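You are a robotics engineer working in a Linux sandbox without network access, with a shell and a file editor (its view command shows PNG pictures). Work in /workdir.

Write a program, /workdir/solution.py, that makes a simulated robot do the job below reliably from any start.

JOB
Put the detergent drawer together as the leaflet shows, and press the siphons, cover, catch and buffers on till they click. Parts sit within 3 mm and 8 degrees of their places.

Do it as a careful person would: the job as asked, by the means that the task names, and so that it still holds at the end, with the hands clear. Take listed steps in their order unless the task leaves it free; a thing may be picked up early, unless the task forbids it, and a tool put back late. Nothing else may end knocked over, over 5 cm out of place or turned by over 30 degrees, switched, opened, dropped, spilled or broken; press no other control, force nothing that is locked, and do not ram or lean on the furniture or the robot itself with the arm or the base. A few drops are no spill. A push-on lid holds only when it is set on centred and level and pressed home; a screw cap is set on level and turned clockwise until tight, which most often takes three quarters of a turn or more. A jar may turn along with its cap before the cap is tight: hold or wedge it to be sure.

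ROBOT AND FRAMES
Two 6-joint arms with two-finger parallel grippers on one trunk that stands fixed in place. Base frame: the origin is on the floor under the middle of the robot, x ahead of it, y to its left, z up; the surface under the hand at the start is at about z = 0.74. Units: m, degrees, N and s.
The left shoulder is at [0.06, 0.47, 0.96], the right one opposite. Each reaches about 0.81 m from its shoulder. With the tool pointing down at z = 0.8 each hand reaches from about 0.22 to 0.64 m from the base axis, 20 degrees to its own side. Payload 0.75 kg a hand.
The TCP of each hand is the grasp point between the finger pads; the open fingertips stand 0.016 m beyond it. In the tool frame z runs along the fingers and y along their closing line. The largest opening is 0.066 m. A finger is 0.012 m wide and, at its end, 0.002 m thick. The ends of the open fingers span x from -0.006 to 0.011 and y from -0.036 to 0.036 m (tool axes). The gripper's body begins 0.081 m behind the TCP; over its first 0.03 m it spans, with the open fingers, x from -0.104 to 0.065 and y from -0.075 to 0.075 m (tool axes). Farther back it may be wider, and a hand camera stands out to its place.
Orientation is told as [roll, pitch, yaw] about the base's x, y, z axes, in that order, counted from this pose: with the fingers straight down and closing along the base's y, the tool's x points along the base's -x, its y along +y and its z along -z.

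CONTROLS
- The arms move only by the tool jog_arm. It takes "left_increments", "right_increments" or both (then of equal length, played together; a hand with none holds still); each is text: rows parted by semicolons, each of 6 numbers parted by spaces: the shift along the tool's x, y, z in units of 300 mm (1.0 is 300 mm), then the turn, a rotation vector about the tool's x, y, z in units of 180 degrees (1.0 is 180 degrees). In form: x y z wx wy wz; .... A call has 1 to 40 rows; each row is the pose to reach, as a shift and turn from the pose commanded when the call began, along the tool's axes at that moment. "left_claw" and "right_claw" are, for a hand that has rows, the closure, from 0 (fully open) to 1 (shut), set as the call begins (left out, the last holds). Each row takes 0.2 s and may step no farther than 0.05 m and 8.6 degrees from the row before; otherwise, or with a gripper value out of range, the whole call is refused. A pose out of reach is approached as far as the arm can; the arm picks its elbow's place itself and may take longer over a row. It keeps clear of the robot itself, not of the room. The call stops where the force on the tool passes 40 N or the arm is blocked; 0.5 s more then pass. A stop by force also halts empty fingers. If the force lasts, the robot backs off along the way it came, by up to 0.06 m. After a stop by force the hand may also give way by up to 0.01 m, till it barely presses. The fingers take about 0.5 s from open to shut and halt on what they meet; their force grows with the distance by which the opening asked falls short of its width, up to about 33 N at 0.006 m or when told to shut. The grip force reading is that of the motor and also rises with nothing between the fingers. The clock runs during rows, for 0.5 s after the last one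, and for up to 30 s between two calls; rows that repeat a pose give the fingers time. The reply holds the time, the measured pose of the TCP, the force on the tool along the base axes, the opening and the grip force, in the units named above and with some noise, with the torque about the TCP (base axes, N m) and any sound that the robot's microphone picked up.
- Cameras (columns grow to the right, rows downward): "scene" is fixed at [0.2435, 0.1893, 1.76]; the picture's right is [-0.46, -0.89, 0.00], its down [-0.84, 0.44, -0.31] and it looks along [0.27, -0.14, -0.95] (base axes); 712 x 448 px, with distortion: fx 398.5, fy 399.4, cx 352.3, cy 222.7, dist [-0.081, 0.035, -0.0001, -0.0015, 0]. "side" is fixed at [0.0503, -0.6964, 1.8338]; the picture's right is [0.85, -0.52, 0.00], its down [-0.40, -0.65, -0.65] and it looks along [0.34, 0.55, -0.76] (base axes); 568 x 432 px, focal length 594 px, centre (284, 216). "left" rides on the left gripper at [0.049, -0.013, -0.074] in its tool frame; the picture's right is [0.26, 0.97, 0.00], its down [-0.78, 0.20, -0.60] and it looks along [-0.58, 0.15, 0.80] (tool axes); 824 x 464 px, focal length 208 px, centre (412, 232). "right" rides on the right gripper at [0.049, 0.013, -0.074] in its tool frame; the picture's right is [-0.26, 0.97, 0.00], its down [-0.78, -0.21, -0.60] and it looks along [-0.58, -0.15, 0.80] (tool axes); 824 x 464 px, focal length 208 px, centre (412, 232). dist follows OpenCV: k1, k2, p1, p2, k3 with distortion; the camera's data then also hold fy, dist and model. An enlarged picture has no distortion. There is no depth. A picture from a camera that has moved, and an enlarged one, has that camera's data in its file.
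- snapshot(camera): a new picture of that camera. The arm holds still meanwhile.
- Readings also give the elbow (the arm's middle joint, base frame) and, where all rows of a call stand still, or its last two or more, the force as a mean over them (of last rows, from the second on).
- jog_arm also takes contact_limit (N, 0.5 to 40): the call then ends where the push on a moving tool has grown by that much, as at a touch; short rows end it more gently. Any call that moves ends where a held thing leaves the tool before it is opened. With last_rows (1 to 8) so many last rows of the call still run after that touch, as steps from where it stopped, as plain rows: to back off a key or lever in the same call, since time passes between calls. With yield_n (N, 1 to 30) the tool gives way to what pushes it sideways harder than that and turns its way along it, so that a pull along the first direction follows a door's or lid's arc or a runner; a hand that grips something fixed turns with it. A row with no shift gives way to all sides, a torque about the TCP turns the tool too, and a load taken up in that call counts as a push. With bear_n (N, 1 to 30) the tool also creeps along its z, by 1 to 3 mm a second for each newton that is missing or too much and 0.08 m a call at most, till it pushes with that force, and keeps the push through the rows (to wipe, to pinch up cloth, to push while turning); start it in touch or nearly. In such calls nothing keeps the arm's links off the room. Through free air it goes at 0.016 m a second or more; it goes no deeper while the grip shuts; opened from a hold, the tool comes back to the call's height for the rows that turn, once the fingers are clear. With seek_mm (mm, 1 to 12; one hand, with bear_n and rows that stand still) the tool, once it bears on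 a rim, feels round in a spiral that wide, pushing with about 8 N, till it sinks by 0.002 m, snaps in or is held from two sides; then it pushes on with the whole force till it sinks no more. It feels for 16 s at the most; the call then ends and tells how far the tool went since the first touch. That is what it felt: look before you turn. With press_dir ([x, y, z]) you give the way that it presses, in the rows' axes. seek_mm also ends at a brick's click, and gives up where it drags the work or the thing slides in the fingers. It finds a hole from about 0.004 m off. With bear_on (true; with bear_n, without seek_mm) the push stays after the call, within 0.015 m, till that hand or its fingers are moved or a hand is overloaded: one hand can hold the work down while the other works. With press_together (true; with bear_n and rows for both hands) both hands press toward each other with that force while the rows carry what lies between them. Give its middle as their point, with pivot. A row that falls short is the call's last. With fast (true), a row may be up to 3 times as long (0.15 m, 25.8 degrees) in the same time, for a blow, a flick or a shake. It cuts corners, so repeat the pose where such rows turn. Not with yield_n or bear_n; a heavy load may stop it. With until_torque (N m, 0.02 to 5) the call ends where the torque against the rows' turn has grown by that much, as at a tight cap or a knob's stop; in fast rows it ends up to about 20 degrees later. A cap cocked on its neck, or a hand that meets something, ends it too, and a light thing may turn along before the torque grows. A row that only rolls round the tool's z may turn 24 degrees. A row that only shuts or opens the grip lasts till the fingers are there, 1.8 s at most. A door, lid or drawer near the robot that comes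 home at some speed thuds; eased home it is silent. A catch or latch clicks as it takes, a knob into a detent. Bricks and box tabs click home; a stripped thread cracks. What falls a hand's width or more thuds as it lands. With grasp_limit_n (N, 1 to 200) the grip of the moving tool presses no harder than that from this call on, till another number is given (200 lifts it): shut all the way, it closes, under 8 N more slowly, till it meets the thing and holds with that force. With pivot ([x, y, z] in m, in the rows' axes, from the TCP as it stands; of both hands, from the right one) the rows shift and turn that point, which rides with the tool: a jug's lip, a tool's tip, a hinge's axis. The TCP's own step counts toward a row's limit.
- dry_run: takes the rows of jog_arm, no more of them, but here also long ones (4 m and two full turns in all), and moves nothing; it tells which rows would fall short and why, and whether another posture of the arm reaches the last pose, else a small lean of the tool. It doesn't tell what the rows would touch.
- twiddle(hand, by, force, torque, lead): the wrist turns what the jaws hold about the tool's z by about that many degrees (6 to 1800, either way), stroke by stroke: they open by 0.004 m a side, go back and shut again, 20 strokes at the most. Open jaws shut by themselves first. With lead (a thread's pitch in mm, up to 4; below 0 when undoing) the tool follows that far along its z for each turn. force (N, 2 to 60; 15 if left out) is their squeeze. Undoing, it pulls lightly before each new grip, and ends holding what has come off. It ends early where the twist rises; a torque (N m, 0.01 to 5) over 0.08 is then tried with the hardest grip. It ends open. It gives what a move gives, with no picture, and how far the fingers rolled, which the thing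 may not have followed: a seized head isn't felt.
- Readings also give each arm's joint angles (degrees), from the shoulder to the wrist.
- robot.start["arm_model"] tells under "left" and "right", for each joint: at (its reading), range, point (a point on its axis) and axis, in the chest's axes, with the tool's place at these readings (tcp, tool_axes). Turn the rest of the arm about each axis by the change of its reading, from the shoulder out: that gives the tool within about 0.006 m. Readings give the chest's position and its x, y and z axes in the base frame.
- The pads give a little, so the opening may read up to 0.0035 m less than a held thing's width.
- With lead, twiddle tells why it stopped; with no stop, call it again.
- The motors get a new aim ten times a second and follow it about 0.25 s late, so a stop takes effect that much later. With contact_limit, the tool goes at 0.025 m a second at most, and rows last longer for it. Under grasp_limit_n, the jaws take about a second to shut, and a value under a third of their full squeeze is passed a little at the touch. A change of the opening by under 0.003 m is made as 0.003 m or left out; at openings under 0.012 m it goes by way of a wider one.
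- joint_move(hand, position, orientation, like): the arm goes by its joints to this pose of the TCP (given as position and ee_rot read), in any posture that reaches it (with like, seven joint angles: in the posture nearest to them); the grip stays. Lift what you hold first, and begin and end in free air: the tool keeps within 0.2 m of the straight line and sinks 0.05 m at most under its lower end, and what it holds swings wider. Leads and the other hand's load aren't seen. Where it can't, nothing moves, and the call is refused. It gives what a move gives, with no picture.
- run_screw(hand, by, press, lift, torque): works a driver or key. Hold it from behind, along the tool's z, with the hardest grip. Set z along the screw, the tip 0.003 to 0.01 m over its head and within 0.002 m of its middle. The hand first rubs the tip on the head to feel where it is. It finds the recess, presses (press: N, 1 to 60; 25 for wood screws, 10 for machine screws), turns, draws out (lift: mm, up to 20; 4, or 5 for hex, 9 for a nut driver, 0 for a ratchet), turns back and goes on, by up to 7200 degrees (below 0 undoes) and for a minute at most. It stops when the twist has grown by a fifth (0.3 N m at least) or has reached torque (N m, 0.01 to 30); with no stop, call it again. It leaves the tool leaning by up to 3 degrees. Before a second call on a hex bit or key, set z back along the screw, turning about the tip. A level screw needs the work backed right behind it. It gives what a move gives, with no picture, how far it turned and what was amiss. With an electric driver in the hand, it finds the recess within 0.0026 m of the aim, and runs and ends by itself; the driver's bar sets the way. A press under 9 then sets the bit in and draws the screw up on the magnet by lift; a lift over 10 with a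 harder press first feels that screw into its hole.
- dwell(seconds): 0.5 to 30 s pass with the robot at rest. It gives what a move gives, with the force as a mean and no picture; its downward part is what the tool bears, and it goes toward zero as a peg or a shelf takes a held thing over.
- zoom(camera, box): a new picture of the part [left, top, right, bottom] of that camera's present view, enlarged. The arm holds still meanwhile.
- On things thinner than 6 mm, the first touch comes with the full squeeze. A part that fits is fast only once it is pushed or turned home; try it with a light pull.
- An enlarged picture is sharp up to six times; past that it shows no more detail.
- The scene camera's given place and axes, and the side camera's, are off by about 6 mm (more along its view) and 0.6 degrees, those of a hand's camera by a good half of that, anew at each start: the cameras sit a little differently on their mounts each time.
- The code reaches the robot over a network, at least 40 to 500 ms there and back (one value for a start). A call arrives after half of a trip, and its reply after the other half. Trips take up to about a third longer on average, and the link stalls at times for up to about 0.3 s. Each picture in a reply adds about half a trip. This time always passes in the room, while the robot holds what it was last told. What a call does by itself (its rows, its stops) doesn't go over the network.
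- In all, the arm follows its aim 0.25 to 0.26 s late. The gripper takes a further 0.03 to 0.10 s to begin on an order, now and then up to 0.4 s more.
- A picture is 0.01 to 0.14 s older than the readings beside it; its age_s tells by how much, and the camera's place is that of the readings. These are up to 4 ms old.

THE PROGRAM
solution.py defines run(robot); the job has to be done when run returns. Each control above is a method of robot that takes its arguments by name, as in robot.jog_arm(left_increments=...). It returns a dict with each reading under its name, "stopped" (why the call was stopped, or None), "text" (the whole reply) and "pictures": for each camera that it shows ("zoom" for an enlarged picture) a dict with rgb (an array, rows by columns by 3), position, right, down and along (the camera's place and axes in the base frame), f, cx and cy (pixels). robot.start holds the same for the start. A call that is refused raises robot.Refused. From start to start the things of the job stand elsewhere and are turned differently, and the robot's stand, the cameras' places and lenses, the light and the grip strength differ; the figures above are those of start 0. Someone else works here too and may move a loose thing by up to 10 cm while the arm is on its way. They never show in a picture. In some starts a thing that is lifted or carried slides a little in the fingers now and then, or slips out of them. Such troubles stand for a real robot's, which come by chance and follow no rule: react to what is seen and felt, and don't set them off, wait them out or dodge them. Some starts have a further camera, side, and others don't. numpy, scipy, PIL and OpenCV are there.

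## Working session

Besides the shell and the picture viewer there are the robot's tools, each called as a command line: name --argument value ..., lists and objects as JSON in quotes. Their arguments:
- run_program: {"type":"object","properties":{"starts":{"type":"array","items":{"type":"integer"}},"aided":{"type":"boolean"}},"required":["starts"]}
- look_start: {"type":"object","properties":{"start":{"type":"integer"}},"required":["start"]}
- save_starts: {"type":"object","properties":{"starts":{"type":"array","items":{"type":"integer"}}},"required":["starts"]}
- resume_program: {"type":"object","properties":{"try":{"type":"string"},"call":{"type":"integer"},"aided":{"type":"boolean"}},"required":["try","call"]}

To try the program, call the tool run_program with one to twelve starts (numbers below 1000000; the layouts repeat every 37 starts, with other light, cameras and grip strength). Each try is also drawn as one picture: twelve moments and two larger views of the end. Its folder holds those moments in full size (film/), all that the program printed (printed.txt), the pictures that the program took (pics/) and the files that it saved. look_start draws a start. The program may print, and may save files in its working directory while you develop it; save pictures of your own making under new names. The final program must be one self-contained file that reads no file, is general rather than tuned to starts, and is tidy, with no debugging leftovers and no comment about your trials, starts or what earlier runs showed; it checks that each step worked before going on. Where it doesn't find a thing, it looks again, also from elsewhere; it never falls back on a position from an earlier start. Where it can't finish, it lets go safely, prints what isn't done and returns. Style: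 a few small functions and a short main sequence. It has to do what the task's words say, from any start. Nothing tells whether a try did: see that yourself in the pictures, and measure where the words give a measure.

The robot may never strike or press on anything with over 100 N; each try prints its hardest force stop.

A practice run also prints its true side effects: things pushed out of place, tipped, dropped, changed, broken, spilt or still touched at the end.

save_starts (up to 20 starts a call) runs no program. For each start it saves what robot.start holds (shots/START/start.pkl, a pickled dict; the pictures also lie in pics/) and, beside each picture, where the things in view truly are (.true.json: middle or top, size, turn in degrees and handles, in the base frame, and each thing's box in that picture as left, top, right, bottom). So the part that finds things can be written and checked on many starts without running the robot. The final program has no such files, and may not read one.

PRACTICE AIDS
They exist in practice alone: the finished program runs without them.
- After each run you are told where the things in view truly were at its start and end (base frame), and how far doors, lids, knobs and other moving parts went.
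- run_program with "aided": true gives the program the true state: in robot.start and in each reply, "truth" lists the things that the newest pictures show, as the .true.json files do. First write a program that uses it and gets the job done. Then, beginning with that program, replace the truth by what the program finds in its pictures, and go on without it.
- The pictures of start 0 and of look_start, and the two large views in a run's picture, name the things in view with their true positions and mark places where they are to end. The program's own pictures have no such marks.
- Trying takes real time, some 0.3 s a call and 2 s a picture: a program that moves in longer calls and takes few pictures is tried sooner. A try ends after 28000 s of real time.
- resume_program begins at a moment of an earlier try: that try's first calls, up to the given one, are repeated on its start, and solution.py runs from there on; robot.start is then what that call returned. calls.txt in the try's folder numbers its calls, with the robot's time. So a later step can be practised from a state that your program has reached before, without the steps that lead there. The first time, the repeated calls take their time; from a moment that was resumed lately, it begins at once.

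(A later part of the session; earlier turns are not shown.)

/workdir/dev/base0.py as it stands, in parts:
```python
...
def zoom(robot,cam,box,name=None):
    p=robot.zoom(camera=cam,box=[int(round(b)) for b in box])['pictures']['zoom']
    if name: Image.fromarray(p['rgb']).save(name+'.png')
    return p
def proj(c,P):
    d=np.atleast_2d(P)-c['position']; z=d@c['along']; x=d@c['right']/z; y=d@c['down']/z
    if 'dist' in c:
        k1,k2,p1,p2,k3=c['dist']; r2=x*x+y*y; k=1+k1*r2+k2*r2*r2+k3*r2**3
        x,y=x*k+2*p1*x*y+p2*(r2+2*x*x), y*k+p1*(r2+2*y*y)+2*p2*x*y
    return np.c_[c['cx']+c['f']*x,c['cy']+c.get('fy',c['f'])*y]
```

```bash
cd /workdir && cat src/20_vision.py dev/dims0.py
```

```text
# ---------------------------------------------------------------- fitting shapes to pictures

class View:
    """A picture without distortion, and the pose of its camera (x right, y down, z along)."""

    def __init__(self, picture):
        self.f, self.centre = picture['f'], np.array([picture['cx'], picture['cy']]) - 0.5
        left, _, right = np.linalg.svd(np.c_[picture['right'], picture['down'], picture['along']])
        self.pose = pose(picture['position'], left @ right)
        self.rgb = np.ascontiguousarray(picture['rgb'], np.float32)
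        self.size = np.array(self.rgb.shape[1::-1])
        self.smooth = cv2.GaussianBlur(self.rgb, (0, 0), 0.7)

    def project(self, points):
        local = apply(inv(self.pose), points)
        return self.centre + self.f * local[..., :2] / np.maximum(local[..., 2:], 1e-3)

    def rays(self, pixels):
        flat = (np.asarray(pixels, float) - self.centre) / self.f
        return unit(flat @ self.pose[:3, :2].T + self.pose[:3, 2])

    def on_level(self, pixels, height):
        rays = self.rays(pixels)
        return self.pose[:3, 3] + rays * (height - self.pose[2, 3]) / rays[..., 2:]

    def inside(self, pixels, border=0):
        return ((pixels >= border) & (pixels <= self.size - 1 - border)).all(-1)

    def colours(self, pixels):
        grid = pixels.astype(np.float32)
        return cv2.remap(self.smooth, grid[..., 0], grid[..., 1], cv2.INTER_CUBIC, borderMode=cv2.BORDER_REPLICATE)


def cast(things, eye, rays):
    """Depth, plain colour and normal of what the rays meet first among the (solids, pose) pairs."""
    depth = np.full(len(rays), 9.0)
    colour, normal = np.tile(np.array(GREY, float), (len(rays), 1)), np.tile(Z, (len(rays), 1))
    for solids, T in things:
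        local_eye, local_rays = apply(inv(T), eye), rays @ T[:3, :3]
        for solid in solids:
            which, reach, normals = solid.hit(local_eye, local_rays)
            nearer = reach < depth[which]
            which = which[nearer]
            depth[which], colour[which], normal[which] = reach[nearer], solid.colour, normals[nearer] @ T[:3, :3].T
    return depth, colour, normal


def edge_points(view, solids, T, spacing):
    """Points along the edges that face the camera, their directions, and each one's share of a pixel spacing."""
    eye = apply(inv(T), view.pose[:3, 3])
    ends = np.concatenate([solid.corners[solid.outline(eye)] for solid in solids])
    lengths = np.linalg.norm(ends[:, 1] - ends[:, 0], axis=1)
    counts = np.ceil(lengths / (0.25 * MM)).astype(int)
    edge = np.repeat(np.arange(len(ends)), counts)
    along = (np.arange(len(edge)) - np.repeat(np.cumsum(counts) - counts, counts) + 0.5) / counts[edge]
    steps = ((ends[:, 1] - ends[:, 0]) / counts[:, None])[edge]
    points = ends[edge, 0] + steps * (along * counts[edge])[:, None]
    pixels = view.project(apply(T, points))
    runs = view.project(apply(T, points + steps)) - pixels
    seen = view.inside(pixels, 3) & (apply(inv(view.pose) @ T, points)[:, 2] > 0.01)
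    walked = np.cumsum(np.linalg.norm(runs, axis=1) * seen) // spacing
    pick = np.nonzero(np.diff(walked, prepend=0))[0]
    return points[pick], pixels[pick], unit(runs[pick])


class Edges:
    """The visible edges of a shape in a view, with how well the picture matches across each of them."""

    def __init__(self, view, solids, T, others, veil, reach, spacing):
        self.view, self.reach = view, reach
        local, pixels, runs = edge_points(view, solids, T, spacing)
        across = runs[:, ::-1] * [1, -1]
        eye = view.pose[:3, 3]
        rays = view.rays(np.concatenate([pixels + 0.8 * across, pixels - 0.8 * across]))
        depth, colour, normal = (np.stack(np.split(a, 2)) for a in cast([(solids, T)] + others, eye, rays))
        distance = np.linalg.norm(apply(T, local) - eye, axis=1)
        shade = colour * (0.8 + 0.2 * normal[..., 2:])
        contrast = shade[0] - shade[1]
        step = np.abs(depth[0] - depth[1]) > 0.002 + 12 * distance / view.f
        differ = step | (np.abs(colour[0] - colour[1]).sum(1) > 0) | ((normal[0] * normal[1]).sum(1) < 0.8)
        keep = differ & (depth.max(0) > distance - 0.0005 - 2 * distance / view.f)
        keep &= cast(veil, eye, view.rays(pixels))[0] > distance
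        self.local, self.pixels, self.across, self.runs = local[keep], pixels[keep], across[keep], runs[keep]
        self.contrast = contrast[keep]
        self.count = keep.sum()
        if self.count:
            self.measure()

    def measure(self):
        offsets = np.arange(-2 * self.reach - 1, 2 * self.reach + 2) / 2
        line = self.pixels[:, None] + offsets[:, None] * self.across[:, None]
        profile = sum(self.view.colours(line + k * self.runs[:, None]) for k in (-1.5, 0, 1.5)) / 3
        slope = profile[:, 2:] - profile[:, :-2]
        slope /= np.sqrt(profile[:, 1:-1].mean(2, keepdims=True) / 128 + 0.1)
        size = np.linalg.norm(self.contrast, axis=1)
        signed = np.maximum(np.einsum('nsk,nk->ns', slope, unit(self.contrast)), 0)
        unsigned = np.abs(slope.sum(2)) / 3 ** 0.5
        self.plain = size > 120
        self.strength = np.where((size > 40)[:, None], np.maximum(signed, 0.25 * unsigned * ~self.plain[:, None]),
                                 0.6 * unsigned)
        peak = (self.strength >= maximum_filter1d(self.strength, 5, axis=1)) & self.view.inside(line[:, 1:-1], 1)
        peak[:, [0, -1]] = False
        half = np.clip(0.12 * size, 7, 20)[:, None]
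        self.merit = peak * self.strength ** 2 / (self.strength ** 2 + half ** 2)
        before, after = np.roll(self.strength, 1, 1), np.roll(self.strength, -1, 1)
        self.places = offsets[1:-1] + 0.25 * (before - after) / np.minimum(before - 2 * self.strength + after, -1e-6)

    def moves(self, T):
        """How far each edge point moves across its edge, in pixels, per nudge of the shape."""
        arms = self.local @ T[:3, :3].T
        local = apply(inv(self.view.pose), arms + T[:3, 3])
        lean = -(self.across * local[:, :2]).sum(1) / local[:, 2]
        pull = self.view.f / local[:, 2:] * np.c_[self.across, lean] @ self.view.pose[:3, :3].T
        return np.c_[pull, np.cross(arms, pull)]

    def offsets(self, T):
        return ((self.view.project(apply(T, self.local)) - self.pixels) * self.across).sum(1)

    def matches(self, T, width):
        """For each edge point, the way to its likeliest edge in the picture and the trust in that edge."""
        ways = self.places - self.offsets(T)[:, None]
        trust = self.merit * np.exp(-0.5 * np.minimum((ways / width) ** 2, 50))
        best = np.arange(self.count), trust.argmax(1)
        return ways[best], trust[best]


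def search(edges, T, spread, rng):
    """The best nudge within the spread (6 x n), by sampling ever more narrowly."""
    moves = np.concatenate([e.moves(T) for e in edges]) @ spread
    merit = np.concatenate([e.merit for e in edges])
    rows = np.arange(len(merit))
    middle = merit.shape[1] // 2
    draws = rng.normal(size=(1500, spread.shape[1]))
    draws[0] = 0
    blur = np.median(np.linalg.norm(moves, axis=1)) / 2.5
    metric = moves.T @ moves / len(moves)
    while True:
        blur = max(blur, 0.8)
        table = np.minimum(gaussian_filter1d(merit, 2 * blur, axis=1, mode='constant') * 5 * blur, 1)
        table[:, [0, -1]] = table.mean()
        slots = np.clip(np.rint(2 * draws @ moves.T).astype(int) + middle, 0, 2 * middle)
        score = table[rows, slots].mean(1) - 0.004 * (draws ** 2).sum(1)
        best = draws[np.argsort(-score)[:30]]
        if blur == 0.8:
            return spread @ best[0]
        jitter = np.linalg.cholesky(np.linalg.inv(metric * len(metric) / blur ** 2 + 6 * np.eye(len(metric))))
        draws = np.r_[best, np.repeat(best, 20, 0) + rng.normal(size=(600, len(metric))) @ jitter.T]
        blur *= 0.75


class Fit:
    """The pose at which a shape matches the views, starting from a guess with a spread (6 x n).

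    others are (solids, pose) pairs that hide the shape or lie behind it; veil are those that only hide it.
    score is the share of the clear edges that were found; information is that of the pictures alone.
    """

    def __init__(self, views, solids, guess, spread, others=(), veil=(), spacing=5, wide=True):
        self.pose, self.score, self.count, self.information = guess, 0, 0, np.zeros((6, 6))
        self.views, self.solids, self.others, self.veil = views, solids, list(others), list(veil)
        rng = np.random.default_rng(0)
        for narrowing in (1, 0.35)[:2 * wide]:
            edges = self.edges(2 * spacing, 4)
            if edges:
                sizes = np.concatenate([np.linalg.norm(e.moves(self.pose) @ spread, axis=1) for e in edges])
                edges = self.edges(2 * spacing, int(np.clip(3 * narrowing * np.quantile(sizes, 0.8), 5, 70)))
                self.pose = nudged(self.pose, search(edges, self.pose, spread * narrowing, rng))
        for widths in ((2.5, 2, 1.5, 1.5), (1.5, 1, 1, 1)):
            self.last = self.edges(spacing, 6)
            for width in widths if self.last else ():
                self.refine(guess, spread, width)

    def edges(self, spacing, reach):
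        found = [Edges(v, self.solids, self.pose, self.others, self.veil, reach, spacing) for v in self.views]
        return [e for e in found if e.count > 3]

    def refine(self, guess, spread, width):
        moves = np.concatenate([e.moves(self.pose) for e in self.last])
        ways, trust = map(np.concatenate, zip(*[e.matches(self.pose, width) for e in self.last]))
        weight = np.where(np.concatenate([e.plain for e in self.last]), 1, 0.4)
        self.score, self.count = trust @ weight / weight.sum(), trust @ weight
        weight = weight * trust / (1 + self.count / 40) / 0.5 ** 2
        self.information = moves.T @ (moves * weight[:, None])
        pull = moves.T @ (weight * ways) + self.information @ gap(self.pose, guess)
        amounts = np.linalg.solve(spread.T @ self.information @ spread + np.eye(spread.shape[1]), spread.T @ pull)
        self.pose = nudged(guess, spread @ amounts)

GREY, WHITE, DARK, BLACK = (140, 143, 146), (228, 228, 224), (48, 50, 53), (28, 28, 28)
PINK, BLUE, GREEN, YELLOW, ORANGE = (225, 100, 155), (65, 145, 220), (80, 185, 105), (220, 190, 50), (245, 140, 50)
STEEL, TEAL, WOOD = (105, 110, 116), (25, 70, 72), (150, 112, 72)
class O:
    def __init__(s,d): s.__dict__.update(d)
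DD=dict(L=115,W=70,H=50,t=3,fl=3,ffx=137,ffw=60,fft=3,shx=142,shw=64,shz=34,sht=4,matx0=165,matx1=165,matw=95,
  dy=23,gap=5.2,rt=3,rd=5,rh=47,rc=3,rcx=1,rcf=1,gx=20,sx0=44,sx1=106,srh=47,srd=5,srt=3,pinkx=-62,bluex=85,pr=4.5,ph=35,pc=3,pcr=3,wx=49,wr=3.5,wh=60,wc=3,wcr=2,
  pegx=130,pegy=48,pegr=3.5,pegh=45,pegc=3,pegcr=2,pinx=127,piny=47,pinr=4,pinh=45,pinc=3,pincr=2,m1x=-65,m2x=-53,m3x=-46,my0=35,my1=53,mw=2)
def rib(o,along,wall,mid,th,depth,z0,top,swap):
    s=-np.sign(wall); pts=[]
    for z,h,d in ((z0,th/2,depth),(top-o.rc,th/2,depth),(top,th/2-o.rcx,depth-o.rcf)):
        pts+=[(mid+a*h,wall+s*b,z) for a in (-1,1) for b in (0,d)]
    pts=np.array(pts,float)
    return Solid(pts[:,[1,0,2]] if swap else pts,WHITE)
def drawer(d,mat=True):
    o=O(d); L,W,H,t=o.L,o.W,o.H,o.t
    S=[box((-o.matx0,o.matx1),(-o.matw,o.matw),(-3,0),DARK)]*mat+[box((-L,L),(-W,W),(0,o.fl),WHITE),box((-o.ffx,-L+1),(-o.ffw,o.ffw),(0,o.fft),WHITE),
       box((L-1,o.shx),(-o.shw,o.shw),(o.shz-o.sht,o.shz),WHITE)]
    for s in (-1,1):
        S+=[box((-L,L),(s*W,s*(W-t)),(0,H),WHITE),box((s*L,s*(L-t)),(-W,W),(0,H),WHITE)]
        for a in (-1,1):
            for b in (-1,1):
                S.append(rib(o,0,s*(L-t),a*o.dy+b*(o.gap+o.rt)/2,o.rt,o.rd,o.fl,o.rh,True))
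            S.append(rib(o,0,s*(W-t),-s*o.gx+a*(o.gap+o.rt)/2,o.rt,o.rd,o.fl,o.rh,False))
        S.append(lathe(-o.pinx,s*o.piny,[(o.pinr,o.fft),(o.pinr,o.pinh-o.pinc),(o.pincr,o.pinh)],WHITE))
    for x in (o.sx0,o.sx1): S.append(rib(o,0,W-t,x,o.srt,o.srd,o.fl,o.srh,False))
    for x,c in ((o.pinkx,PINK),(o.bluex,BLUE)): S.append(lathe(x,0,[(o.pr,o.fl),(o.pr,o.ph-o.pc),(o.pcr,o.ph)],c))
    S.append(lathe(o.wx,0,[(o.wr,o.fl),(o.wr,o.wh-o.wc),(o.wcr,o.wh)],WHITE))
    for y in (-o.pegy,0,o.pegy): S.append(lathe(o.pegx,y,[(o.pegr,o.shz),(o.pegr,o.pegh-o.pegc),(o.pegcr,o.pegh)],WHITE))
    for x,s in ((o.m1x,1),(o.m2x,-1),(o.m3x,-1)): S.append(box((x-o.mw,x+o.mw),(s*o.my0,s*o.my1),(o.fl,o.fl+0.1),(100,105,112)))
    return S
PD=dict(
 divider=dict(L=111.5,T=2,H=46,gx=20,gap=4.8,rt=3.5,rd=5,rh=43,rc=2,rcx=1.2,rcf=0.1),
 gate=dict(L=22,T=2,H=48,tw=9,th=62),
 sieve=dict(L=29,W=21.5,H=40,t=2.5,hx=4,hy=18,hz0=20,hz=62,hf=1.5),
 front=dict(x0=8,x1=16,W=84,H=60,hx=16,hw=40,hz0=36,hz1=48,f=2,pw=66,pz0=12,pz1=30),
 siphon=dict(r=8,H=40,c=2,cr=6.5),
 cover=dict(L=38,W=22,T=3,kx=-22,k=8,ky=8,H=18,f=1.5),
 buffer=dict(r=9,H=16,c=2,cr=7.5),
 catch=dict(L=10,W=14,H=17,f=1.5),
 dholder=dict(L=45,W=90,H=5,y=75,w=8,g=2.5,t=4,h=17,x=24),
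 gholder=dict(L=28,W=45,H=5,y=24,w=15,g=2.5,t=4,h=17))
def divider(d):
    o=O(d); return [box((-o.L,o.L),(-o.T,o.T),(0,o.H),WHITE)]+[rib(o,0,1e-9,o.gx+a*(o.gap+o.rt)/2,o.rt,o.T+o.rd,0,o.rh,False) for a in (-1,1)]
def gate(d,c=GREEN):
    o=O(d); return [box((-o.L,o.L),(-o.T,o.T),(0,o.H),c),box((-o.tw,o.tw),(-o.T,o.T),(o.H-1,o.th),c)]
def sieve(d):
    o=O(d); S=[box((-o.L,o.L),(-o.W,o.W),(0,2),STEEL),box((-o.hx,o.hx),(-o.hy,o.hy),(o.hz0,o.hz),STEEL)]
    for s in (-1,1): S+=[box((-o.L,o.L),(s*o.W,s*(o.W-o.t)),(0,o.H),STEEL),box((s*o.L,s*(o.L-o.t)),(-o.W,o.W),(0,o.H),STEEL)]
    return S
def front(d):
    o=O(d); return [box((-o.x0,o.x1),(-o.W,o.W),(0,o.H),WHITE),box((-o.hx,0),(-o.hw,o.hw),(o.hz0,o.hz1),TEAL),box((-o.x0-0.2,0),(-o.pw,o.pw),(o.pz0,o.pz1),TEAL)]
def siphon(d,c=PINK):
    o=O(d); return [lathe(0,0,[(o.r,0),(o.r,o.H-o.c),(o.cr,o.H)],c)]
def buffer(d): return siphon(d,BLACK)
def cover(d):
    o=O(d); return [box((-o.L,o.L),(-o.W,o.W),(0,o.T),BLUE),box((o.kx-o.k,o.kx+o.k),(-o.ky,o.ky),(1,o.H),BLUE)]
def catch(d):
    o=O(d); return [box((-o.L,o.L),(-o.W,o.W),(0,o.H),ORANGE,o.f)]
def dholder(d):
    o=O(d); return [box((-o.L,o.L),(-o.W,o.W),(0,o.H),WOOD)]+[box((a*o.x+b*o.g,a*o.x+b*(o.g+o.t)),(c*o.y-o.w,c*o.y+o.w),(1,o.h),WOOD) for a in (-1,1) for b in (-1,1) for c in (-1,1)]
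def gholder(d):
    o=O(d); return [box((-o.L,o.L),(-o.W,o.W),(0,o.H),WOOD)]+[box((-o.w,o.w),(a*o.y+b*o.g,a*o.y+b*(o.g+o.t)),(1,o.h),WOOD) for a in (-1,1) for b in (-1,1)]
def TP(t): return pose([t['centre'][0],t['centre'][1],t['foot_top_z'][0]],rot(t['yaw']*DEG*Z))
STEEL=(125,129,134)
def sieve(d):
    o=O(d); return [box((-o.L,o.L),(-o.W,o.W),(0,o.H),STEEL),box((-o.hx,o.hx),(-o.hy,o.hy),(2,o.hz),STEEL),box((-o.L+o.t,o.L-o.t),(-o.W+o.t,o.W-o.t),(2,o.H+0.05),DARK)]
PD['sieve'].update(H=43,t=3); PD['gate'].update(H=46,tw=10)
def moved(S,T): return [Solid(apply(T,s.corners)/MM,s.colour,s.sharp) for s in S]
PD['dset']={**{'h_'+k:v for k,v in PD['dholder'].items()},**PD['divider']}
def dset(d):
    h={k[2:]:v for k,v in d.items() if k[:2]=='h_'}
    return dholder(h)+sum([moved(divider(d),pose([a*h['x']*MM,0,h['H']*MM],rot(90*DEG*Z))) for a in (-1,1)],[])
PD['gset']=dict(PD['gholder'])
def gset(h): return gholder(h)+sum([moved(gate(PD['gate'],c),pose([0,a*h['y']*MM,h['H']*MM])) for a,c in ((-1,GREEN),(1,YELLOW))],[])
def truth(s):
    import json
    L=json.load(open(f'/workdir/shots/{s}/pics/000_scene.true.json'))['things']; N=[t['name'] for t in L]
    for h,names,dy in (('gate holder',('liquid gate','prewash baffle'),0),('divider holder',('long divider',),-90)):
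        P=[t for t in L if t['name'] in names]
        if h not in N and len(P)==2:
            c=(np.array(P[0]['centre'])+P[1]['centre'])/2
            if dy: c[:2]+=0.0025*np.array([-np.sin(P[0]['yaw']*DEG),np.cos(P[0]['yaw']*DEG)])
            L.append(dict(name=h,centre=c,yaw=P[0]['yaw']+dy,foot_top_z=[0.74,0.757]))
    return L
DD.update(t=2.6,fl=4,ffx=138,fft=4.3,shx=141,shz=35.8,sht=4.4,matx0=164.6,matx1=164.6,matw=94.7,dy=20,gap=4.7,rt=3.5,rd=6.5,rh=48,rc=1.5,rcx=1.2,rcf=0.1,sx0=41.6,sx1=104.4,srh=48,srd=6.5,srt=3.5,pinkx=-62,bluex=84,pr=4.3,ph=38,pc=2,pcr=3.2,wx=48,wr=3.5,wh=60,wc=1.5,wcr=2.6,pegx=128,pegy=50,pegh=46,pegc=1.6,pegcr=2.6,pinx=128,piny=45,pinh=43.5,pinc=3.5,pincr=1.8,m1x=-66,m2x=-53.7,m3x=-46.3,mw=1.8)
FD=dict(tz=16,tx0=-2,tx1=8,ti=0,to=1.7,bx0=-19.5,bx1=18.3,bi=5.2,bo=23.3,bi0=5.2,bo0=23.3)
def finger(d,w):
    o=O(d)
    P=np.array([(x,y,o.tz) for x in (o.tx0,o.tx1) for y in (o.ti,o.to)]+[(o.bx1,o.bi,-30),(o.bx1,o.bo,-30),(o.bx0,o.bi0,-30),(o.bx0,o.bo0,-30)],float)
    return [Solid((P+[0,w/2,0])*[1,s,1],BLACK) for s in (-1,1)]
```

```bash
cd /workdir && cat dev/base0.py dev/kin0.py dev/t8.py dev/vt.py; cat solution.py | tail -40
```

```text
import numpy as np, pickle, time
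from PIL import Image
from scipy.spatial.transform import Rotation as Rot
R0=np.diag([-1.,1.,-1.])
def rpy(r,p,y): return Rot.from_euler('xyz',[r,p,y],degrees=True).as_matrix()@R0
def torpy(R): return Rot.from_matrix(R@R0).as_euler('xyz',degrees=True)
class Arm:
    def __init__(s,robot,side):
        s.robot=robot; s.side=side; s.last=robot.start
        s.p=np.array(robot.start[side+'_position']); s.R=rpy(*robot.start[side+'_ee_rot'])
    def meas(s): return np.array(s.last[s.side+'_position']), rpy(*s.last[s.side+'_ee_rot'])
    def rows(s,p,R,step=0.04,ang=7,hold=0):
        d=s.R.T@(p-s.p); w=Rot.from_matrix(s.R.T@R).as_rotvec(degrees=True)
        n=max(1,int(np.ceil(max(np.linalg.norm(d)/step,np.linalg.norm(w)/ang))))
        rows=[np.r_[d/0.3,w/180]*k/n for k in range(1,n+1)]
        rows+= [rows[-1]]*hold
        return ';'.join(' '.join('%.6f'%x for x in r) for r in rows)
    def go(s,p,R=None,claw=None,step=0.04,hold=0,**kw):
        p=np.array(p,float); R=s.R if R is None else R
        a={s.side+'_increments':s.rows(p,R,step,hold=hold)}
        if claw is not None: a[s.side+'_claw']=claw
        s.last=s.robot.jog_arm(**a,**kw)
        s.p,s.R=p,R
        return s.last
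def zoom(robot,cam,box,name=None):
    p=robot.zoom(camera=cam,box=[int(round(b)) for b in box])['pictures']['zoom']
    if name: Image.fromarray(p['rgb']).save(name+'.png')
    return p
def proj(c,P):
    d=np.atleast_2d(P)-c['position']; z=d@c['along']; x=d@c['right']/z; y=d@c['down']/z
    if 'dist' in c:
        k1,k2,p1,p2,k3=c['dist']; r2=x*x+y*y; k=1+k1*r2+k2*r2*r2+k3*r2**3
        x,y=x*k+2*p1*x*y+p2*(r2+2*x*x), y*k+p1*(r2+2*y*y)+2*p2*x*y
    return np.c_[c['cx']+c['f']*x,c['cy']+c.get('fy',c['f'])*y]
import numpy as np
from scipy.spatial.transform import Rotation as Rot
def Ry(a): c,s=np.cos(a),np.sin(a); return np.array([[c,0,s],[0,1,0],[-s,0,c]])
def Rz(a): c,s=np.cos(a),np.sin(a); return np.array([[c,-s,0],[s,c,0],[0,0,1]])
SH={'left':np.array([0.06,0.47,0.96]),'right':np.array([0.06,-0.47,0.96])}
UP=np.array([0.05955,0,0.3]); FORE=0.3; HAND=0.1997
def qread(side,a):
    q=np.radians(np.array(a)[[0,1,3,4,5,6]])
    return q*([-1,1,1,-1,1,-1] if side=='left' else 1)
def chain(side,q):
    S=SH[side]; R1=Rz(q[0]); R2=R1@Ry(q[1]); E=S+R2@UP; R3=R2@Ry(q[2]); W=E+FORE*R3[:,2]
    R4=R3@Rz(q[3]); R5=R4@Ry(q[4]); R6=R5@Rz(q[5]); P=W+HAND*R6[:,2]
    ax=np.array([[0,0,1],R1[:,1],R1[:,1],R3[:,2],R4[:,1],R5[:,2]]); pt=np.array([S,S,E,W,W,W])
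    return P,R6,ax,pt
def fk(side,q): return chain(side,q)[:2]
def jac(side,q):
    P,R,ax,pt=chain(side,q); return np.vstack([np.cross(ax,P-pt).T,ax.T])
def ik(side,P,R):
    d=P-HAND*R[:,2]-SH[side]; q1=np.arctan2(d[1],d[0]); r=np.hypot(d[0],d[1]); D=np.linalg.norm(d); L=np.linalg.norm(UP); off=np.arctan2(UP[0],UP[2])
    c=(D*D-L*L-FORE**2)/(2*L*FORE)
    if c>1: return None
    b=np.arccos(c); a=np.arctan2(r,d[2])-np.arctan2(FORE*np.sin(b),L+FORE*np.cos(b))
    q2=a-off; q3=b+off
    M=(Rz(q1)@Ry(q2+q3)).T@R
    return np.array([q1,q2,q3,np.arctan2(M[1,2],M[0,2]),np.arccos(np.clip(M[2,2],-1,1)),np.arctan2(M[2,1],-M[2,0])])
exec(open('dev/dimfit.py').read()); exec(open('dev/kin0.py').read())
from scipy.optimize import least_squares
S=drawer(DD); res=pickle.load(open('v/kin.pkl','rb'))
def torques(side,q):
    P,R,ax,pt=chain(side,q); E,W=pt[2],pt[3]
    coms=[((pt[0]+E)/2,0.8,2),((E+W)/2,0.7,4),(W+0.08*R[:,2],0.9,6)]
    return np.array([sum(m*np.cross(c-pt[j],[0,0,-9.8])@ax[j] for c,m,n in coms if j<n) for j in range(6)])
def model(e,x):
    side,q=e['side'],e['q']; dq=x[:6]+x[6:12]*torques(side,q)
    A=pose(*fk(side,q+dq))@inv(pose(*fk(side,q)))@e['tool']
    B=pose(SH[side])@nudged(np.eye(4),x[18:24])@pose(-SH[side])
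    return B@A@nudged(np.eye(4),x[12:18])@inv(e['tool'])@e['camread']
sig=np.r_[np.full(6,0.04),[1e-6,.005,.005,.01,.01,1e-6],np.full(3,0.003),np.full(3,0.01),np.full(3,0.003),np.full(3,0.004)]
for run in res:
    pics=pickle.load(open(f'runs/{run}/out.pkl','rb'))['out']
    for e,o in zip(res[run],pics): e['v']=View(o['pic'])
    for side in ('left','right'):
        E=[e for e in res[run] if e['side']==side]; x=np.zeros(24)
        for it in range(3):
            G=[e for e in E if e['score']>0.55]
            def r(x):
                out=[x/sig]
                for e in G:
                    g=gap(e['camread']@inv(model(e,x))@e['T'],e['fp'])
                    L=np.linalg.cholesky(np.linalg.inv(np.linalg.inv(e['info']+np.eye(6))+np.diag([.0005]*3+[.002]*3)**2)); out.append(L.T@g)
                return np.concatenate(out)
            x=least_squares(r,x,loss='soft_l1',x_scale=sig).x
            if it==2: break
            for e in E:
                T=e['camread']@inv(model(e,x))@e['T']; rr=e['v'].pose[:3,3]-T[:3,3]
                A=np.zeros((6,6)); A[:3,:3]=np.eye(3)*0.003; A[3:,3:]=np.eye(3)*0.012; A[:3,3:]=np.cross(np.eye(3),-rr).T*0.012
                f=Fit([e['v']],S,T,A,spacing=3); e.update(fp=f.pose,info=f.information,score=f.score+0.1,cam=e['T']@inv(f.pose)@e['v'].pose)
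        print(run,side,'dq',x[:6]/DEG,'sag',x[6:12]/DEG,'mount',x[12:15]*1e3,x[15:18]/DEG,'base',x[18:21]*1e3,x[21:]/DEG)
        for e in E:
            to=inv(e['camread'])@e['tool']; g=gap(e['cam']@to,model(e,x)@to); print('  ',np.degrees(e['q']).round(0),'%.2f'%(e['score']-0.1),g[:3]*1e3,g[3:]/DEG)
import glob,pickle,sys,time
for f in ['src/00_head.py','src/10_shapes.py','src/20_vision.py','dev/dims0.py']: exec(open('/workdir/'+f).read())
sys.path.insert(0,'/workdir/dev')
from mont import mont
np.set_printoptions(precision=2,suppress=True,linewidth=200)
def overlay(view,solids,T,others=(),veil=(),k=1,spacing=3,crop=None,dots=True):
    im=cv2.resize(view.rgb.astype(np.uint8)[:,:,::-1],None,fx=k,fy=k,interpolation=cv2.INTER_CUBIC)
    e=Edges(view,solids,T,list(others),list(veil),4,spacing)
    if e.count:
        w,t=e.matches(T,1.0)
        for p,tt in zip(e.pixels,t):
            q=(p+0.5)*k-0.5
            cv2.circle(im,(int(q[0]*16),int(q[1]*16)),10,(0,200,0) if tt>0.3 else (0,0,255),-1,cv2.LINE_AA,4)
    if crop is not None: im=im[crop[1]*k:crop[3]*k,crop[0]*k:crop[2]*k]
    return im
def DP(y): return pose([0.55,y,0.743],rot(-90*DEG*Z))
def rpy(r,p,y): return Rotation.from_euler('xyz',[r,p,y],degrees=True).as_matrix()@np.diag([-1.,1,-1])
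def TOOL(r,side): return pose(r[side+'_position'],rpy(*r[side+'_ee_rot']))
def chain(side,q):
    S=SH[side]; R1=Rz(q[0]); R2=R1@Ry(q[1]); E=S+R2@UP; R3=R2@Ry(q[2]); W=E+FORE*R3[:,2]
    R4=R3@Rz(q[3]); R5=R4@Ry(q[4]); R6=R5@Rz(q[5]); P=W+HAND*R6[:,2]
    ax=np.array([[0,0,1],R1[:,1],R1[:,1],R3[:,2],R4[:,1],R5[:,2]]); pt=np.array([S,S,E,W,W,W])
    return P,R6,ax,pt
def fk(side,q): return chain(side,q)[:2]
def jac(side,q):
    P,R,ax,pt=chain(side,q); return np.vstack([np.cross(ax,P-pt).T,ax.T])
def ik(side,P,R):
    d=P-HAND*R[:,2]-SH[side]; q1=np.arctan2(d[1],d[0]); r=np.hypot(d[0],d[1]); D=np.linalg.norm(d); L=np.linalg.norm(UP); off=np.arctan2(UP[0],UP[2])
    c=(D*D-L*L-FORE**2)/(2*L*FORE)
    if c>1: return None
    b=np.arccos(c); a=np.arctan2(r,d[2])-np.arctan2(FORE*np.sin(b),L+FORE*np.cos(b))
    q2=a-off; q3=b+off
    M=(Rz(q1)@Ry(q2+q3)).T@R
    return np.array([q1,q2,q3,np.arctan2(M[1,2],M[0,2]),np.arccos(np.clip(M[2,2],-1,1)),np.arctan2(M[2,1],-M[2,0])])
def run(robot):
    out={}; s='left'
    robot.joint_move(hand='right',position=[0.22,-0.55,1.05],orientation=[0,0,0])
    C=robot.start['pictures']['scene']; eye=np.array(C['position'])
    P=np.array([0.6,0.23,1.12]); d=(P-eye)/np.linalg.norm(P-eye)
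    z=np.array([0.9,-0.4,0]); z-=d*(z@d); z/=np.linalg.norm(z); w=np.cross(z,d)
    A=Arm(robot,s); qa=q0=ik(s,A.p,A.R)
    for name,x in (('py',w),('px',d),('my',-w),('mx',-d)):
        Q=np.c_[x,np.cross(z,x),z]
        q=ik(s,P,Q); q[3]+=np.pi; q[4]*=-1; q[5]=(q[5]+2*np.pi)%(2*np.pi)-np.pi; print(name,np.degrees(q).round(0))
        path=[fk(s,qa+(q-qa)*k/30) for k in range(1,31)]; qa=q
        rows=[np.r_[A.R.T@(p-A.p)/0.3,Rot.from_matrix(A.R.T@Rk).as_rotvec(degrees=True)/180] for p,Rk in path]
        for p,Rk in path: A.go(p,Rk)
        r=robot.dwell(seconds=1)
        for j,back in enumerate((0.03,0.11)):
            u,v=proj(C,P-back*z)[0]; W=120 if j==0 else 220
            out[f'{name}{j}']=dict(pic=zoom(robot,'scene',[u-W/2,v-W*.315,u+W/2,v+W*.315],f'{name}{j}'),r={k:v for k,v in r.items() if k!='pictures'})
    for k in range(1,31): A.go(*fk(s,qa+(q0-qa)*k/30))
    for s,P in (('left',[0.4,0.42,0.85]),('right',[0.35,-0.5,0.85])):
        r=robot.joint_move(hand=s,position=P,orientation=[0,0,0])
        for c in (0,0.25,0.5,0.75,0.9,1):
            r=robot.jog_arm(**{s+'_increments':'0 0 0 0 0 0;0 0 0 0 0 0;0 0 0 0 0 0;0 0 0 0 0 0',s+'_claw':c}); print(c,r[s+'_gripper_width'],r[s+'_grip_force'])
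            out[f'{s}{c}']=dict(pic=robot.snapshot(camera=s)['pictures'][s],z=zoom(robot,s,[412-130,232-70,412+130,232+76],f'{s}{c}'),r={k:v for k,v in r.items() if k!='pictures'})
    pickle.dump(out,open('out.pkl','wb'))
```

```bash
cd /workdir && python3 -c "
import json,pickle
d=pickle.load(open('shots/0/start.pkl','rb'))
for k,v in d.items():
    if k=='pictures':
        for c,p in v.items(): print(c,{a:(b if a!='rgb' else b.shape) for a,b in p.items()})
    else: print(k,str(v)[:1500])
L=json.load(open('shots/0/pics/000_scene.true.json'))
for t in L['things']: print(t)
"; ls start0/pics
```

```text
stopped None
text time_s: 0.0
left_position: [0.3208, 0.1472, 1.0487]
left_ee_rot: [0.6, 0.6, -0.1]
left_force: [-0.3, -0.3, -0.8]
left_ft_torque: [-0.04, -0.01, -0.01]
left_gripper_width: 0.066
left_grip_force: 0.0
left_joint angles: [51.0, 11.5, 0.0, 77.2, 0.1, 92.2, 50.8]
left_elbow: [0.134, 0.3781, 1.242]
right_position: [0.3549, -0.2193, 1.0376]
right_ee_rot: [-0.5, 0.8, 0.2]
right_force: [0.0, 0.8, -0.2]
right_ft_torque: [0.01, -0.04, 0.01]
right_gripper_width: 0.066
right_grip_force: 0.0
right_joint angles: [40.3, 6.0, 0.0, 86.8, 0.1, 88.1, 40.0]
right_elbow: [0.1288, -0.4108, 1.252]
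chest position: [-0.0, 0.0002, 0.9599]
chest axes: [[1.0, 0.0, 0.0], [0.0, 1.0, 0.0], [0.0, 0.0, 1.0]]
time_s 0.0
left_position [0.3208, 0.1472, 1.0487]
left_ee_rot [0.6, 0.6, -0.1]
left_force [-0.3, -0.3, -0.8]
left_ft_torque [-0.04, -0.01, -0.01]
left_gripper_width 0.066
left_grip_force 0.0
left_joint angles [51.0, 11.5, 0.0, 77.2, 0.1, 92.2, 50.8]
left_elbow [0.134, 0.3781, 1.242]
right_position [0.3549, -0.2193, 1.0376]
right_ee_rot [-0.5, 0.8, 0.2]
right_force [0.0, 0.8, -0.2]
right_ft_torque [0.01, -0.04, 0.01]
right_gripper_width 0.066
right_grip_force 0.0
right_joint angles [40.3, 6.0, 0.0, 86.8, 0.1, 88.1, 40.0]
right_elbow [0.1288, -0.4108, 1.252]
chest position [-0.0, 0.0002, 0.9599]
chest axes [[1.0, 0.0, 0.0], [0.0, 1.0, 0.0], [0.0, 0.0, 1.0]]
scene {'position': array([0.2435, 0.1893, 1.76  ]), 'right': array([-0.4611, -0.8873,  0.    ]), 'down': array([-0.8444,  0.4388, -0.3074]), 'along': array([ 0.2727, -0.1417, -0.9516]), 'f': 398.5, 'cx': 352.3, 'cy': 222.7, 'fy': 399.4, 'dist': array([-0.081 ,  0.035 , -0.0001, -0.0015,  0.    ]), 'model': 'radial', 'age_s': 0.039, 'rgb': (448, 712, 3)}
right {'position': array([ 0.3064, -0.2059,  1.1116]), 'right': array([ 0.2529,  0.9674, -0.0102]), 'down': array([ 0.7834, -0.1986,  0.5889]), 'along': array([ 0.5678, -0.1569, -0.8081]), 'f': 208.4, 'cx': 412.0, 'cy': 232.0, 'age_s': 0.051, 'rgb': (464, 824, 3)}
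left {'position': array([0.2733, 0.1332, 1.1237]), 'right': array([-0.2526,  0.9674,  0.0148]), 'down': array([0.7822, 0.1951, 0.5917]), 'along': array([ 0.5695,  0.1611, -0.806 ]), 'f': 208.4, 'cx': 412.0, 'cy': 232.0, 'age_s': 0.031, 'rgb': (464, 824, 3)}
side {'position': array([ 0.0503, -0.6964,  1.8338]), 'right': array([ 0.8532, -0.5216,  0.    ]), 'down': array([-0.3986, -0.6519, -0.6451]), 'along': array([ 0.3365,  0.5503, -0.7641]), 'f': 593.5, 'cx': 284.0, 'cy': 216.0, 'age_s': 0.055, 'rgb': (432, 568, 3)}
arm_model {'left': {'at': [51.03, 11.54, 0.0, 77.22, 0.1, 92.15, 50.85], 'range': [[-175.0, 175.0], [-104.0, 70.0], [0.0, 0.0], [2.0, 178.0], [-175.0, 175.0], [-105.0, 126.0], [-175.0, 175.0]], 'point': [[0.06, 0.47, -0.048], [0.06, 0.47, 0.0], [0.06, 0.47, 0.0], [0.1344, 0.378, 0.282], [0.2602, 0.2225, 0.2863], [0.3231, 0.1448, 0.2885], [0.3219, 0.146, 0.1838]], 'axis': [[0.0, 0.0, -1.0], [0.7775, 0.6289, 0.0], [0.0, 0.0, 0.0], [0.7775, 0.6289, 0.0], [-0.6288, 0.7773, -0.0216], [0.7775, 0.6289, -0.0018], [0.0115, -0.0113, 0.9999]], 'slides': [False, False, False, False, False, False, False], 'tcp': [0.3209, 0.147, 0.0888], 'tool_axes': [[-0.9999, 0.0024, 0.0107], [0.0025, 0.9999, 0.0113], [-0.0107, 0.0113, -0.9999]]}, 'right': {'at': [40.32, 5.99, 0.0, 86.85, 0.14, 88.09, 40.04], 'range': [[-175.0, 175.0], [-104.0, 70.0], [0.0, 0.0], [2.0, 178.0], [-175.0, 175.0], [-105.0, 126.0], [-175.0, 175.0]], 'point': [[0.06, -0.47, -0.048], [0.06, -0.47, 0.0], [0.06, -0.47, 0.0], [0.129, -0.4114, 0.2922], [0.2813, -0.2822, 0.2823], [0.3575, -0.2176, 0.2773], [0.356, -0.2185, 0.1726]], 'axis': [[0.0, 0.0, 1.0], [-0.647, 0.7625, 0.0], [0.0, 0.0, 0.0], [-0.647, 0.7625, 0.0], [0.7616, 0.6462, -0.0495], [-0.6469, 0.7626, 0.0024], [-0.0139, -0.0087, -0.9999]], 'slides': [False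, False, False, False, False, False, False], 'tcp': [0.3548, -0.2193, 0.0776], 'tool_axes': [[-0.9999, -0.0039, 0.0131], [-0.004, 1.0, -0.0086], [-0.0131, -0.0087, -0.9999]]}}
{'name': 'long divider', 'centre': [0.498, 0.311, 0.768], 'size': [0.223, 0.009, 0.046], 'yaw': 2.0, 'tilt': 0, 'foot_top_z': [0.745, 0.791], 'box': [232, 240, 278, 321]}
{'name': 'long divider', 'centre': [0.5, 0.263, 0.768], 'size': [0.223, 0.009, 0.046], 'yaw': 2.0, 'tilt': 0, 'foot_top_z': [0.745, 0.791], 'box': [250, 231, 295, 311]}
{'name': 'liquid gate', 'centre': [0.67, -0.213, 0.776], 'size': [0.044, 0.004, 0.062], 'yaw': -85.0, 'tilt': 0, 'foot_top_z': [0.745, 0.807], 'box': [395, 128, 411, 145]}
{'name': 'prewash baffle', 'centre': [0.718, -0.208, 0.776], 'size': [0.044, 0.004, 0.062], 'yaw': -85.0, 'tilt': 0, 'foot_top_z': [0.745, 0.807], 'box': [385, 116, 400, 133]}
{'name': 'powder sieve', 'centre': [0.634, -0.297, 0.771], 'size': [0.058, 0.043, 0.062], 'yaw': -103.0, 'tilt': 0, 'foot_top_z': [0.74, 0.802], 'box': [421, 123, 448, 149]}
{'name': 'drawer front', 'centre': [0.596, 0.38, 0.77], 'size': [0.032, 0.168, 0.06], 'yaw': -91.0, 'tilt': 0, 'foot_top_z': [0.74, 0.8], 'box': [197, 224, 237, 290]}
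{'name': 'blue siphon', 'centre': [0.567, -0.186, 0.76], 'size': [0.016, 0.016, 0.04], 'yaw': -105.0, 'tilt': 0, 'foot_top_z': [0.74, 0.78], 'box': [409, 167, 417, 179]}
{'name': 'pink siphon', 'centre': [0.53, -0.186, 0.76], 'size': [0.016, 0.016, 0.04], 'yaw': -81.0, 'tilt': 0, 'foot_top_z': [0.74, 0.78], 'box': [416, 179, 424, 190]}
{'name': 'softener cover', 'centre': [0.551, -0.31, 0.749], 'size': [0.076, 0.044, 0.018], 'yaw': -112.0, 'tilt': 0, 'foot_top_z': [0.74, 0.758], 'box': [438, 153, 467, 171]}
{'name': 'rubber buffer', 'centre': [0.416, -0.087, 0.748], 'size': [0.018, 0.018, 0.016], 'yaw': -101.0, 'tilt': 0, 'foot_top_z': [0.74, 0.756], 'box': [406, 234, 413, 242]}
{'name': 'rubber buffer', 'centre': [0.483, -0.246, 0.748], 'size': [0.018, 0.018, 0.016], 'yaw': -79.0, 'tilt': 0, 'foot_top_z': [0.74, 0.756], 'box': [442, 187, 451, 194]}
{'name': 'release catch', 'centre': [0.423, -0.254, 0.749], 'size': [0.02, 0.028, 0.017], 'yaw': -89.0, 'tilt': 0, 'foot_top_z': [0.74, 0.757], 'box': [454, 200, 467, 214]}
{'name': 'divider holder', 'centre': [0.499, 0.289, 0.748], 'size': [0.09, 0.18, 0.017], 'yaw': -88.0, 'tilt': 0, 'foot_top_z': [0.74, 0.757], 'box': [235, 239, 297, 317]}
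{'name': 'detergent drawer', 'centre': [0.55, 0.018, 0.773], 'size': [0.279, 0.14, 0.06], 'yaw': -90.0, 'tilt': 0, 'foot_top_z': [0.743, 0.803], 'box': [293, 166, 408, 256]}
{'name': 'gate holder', 'centre': [0.694, -0.211, 0.748], 'size': [0.056, 0.09, 0.017], 'yaw': -85.0, 'tilt': 0, 'foot_top_z': [0.74, 0.757], 'box': [380, 124, 413, 152]}
000_left.json
000_left.png
000_right.json
000_right.png
000_scene.json
000_scene.png
000_side.json
000_side.png
```

View /workdir/start0/pics/000_scene.png

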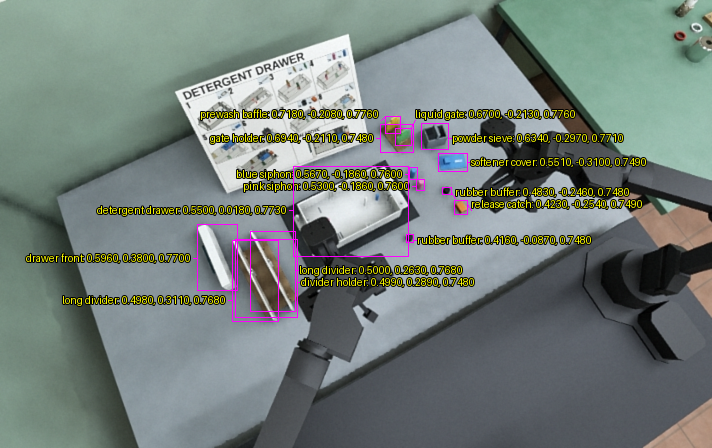

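```bash
cd /workdir && cat dev/base0.py > solution.py && cat >> solution.py <<'EOF'
def run(robot):
    t=time.time()
    robot.joint_move(hand='right',position=[0.22,-0.55,1.05],orientation=[0,0,0])
    r=robot.joint_move(hand='left',position=[0.25,0.55,1.05],orientation=[0,0,0])
    C=robot.start['pictures']['scene']; out={'scene':C}
    for name,ys in (('all',(-0.48,0.52)),('r',(-0.48,0.0)),('l',(0.0,0.52))):
        P=proj(C,np.array([(x,y,0.74) for x in (0.3,0.8) for y in ys])); lo=np.maximum(P.min(0),0); hi=np.minimum(P.max(0),[712,448])
        out[name]=zoom(robot,'scene',[*lo,*hi]); print(name,(hi-lo).round(),out[name]['rgb'].shape,round(out[name]['f']))
    pickle.dump(out,open('out.pkl','wb')); print('real',time.time()-t)
EOF
```

```text
(no output)
```

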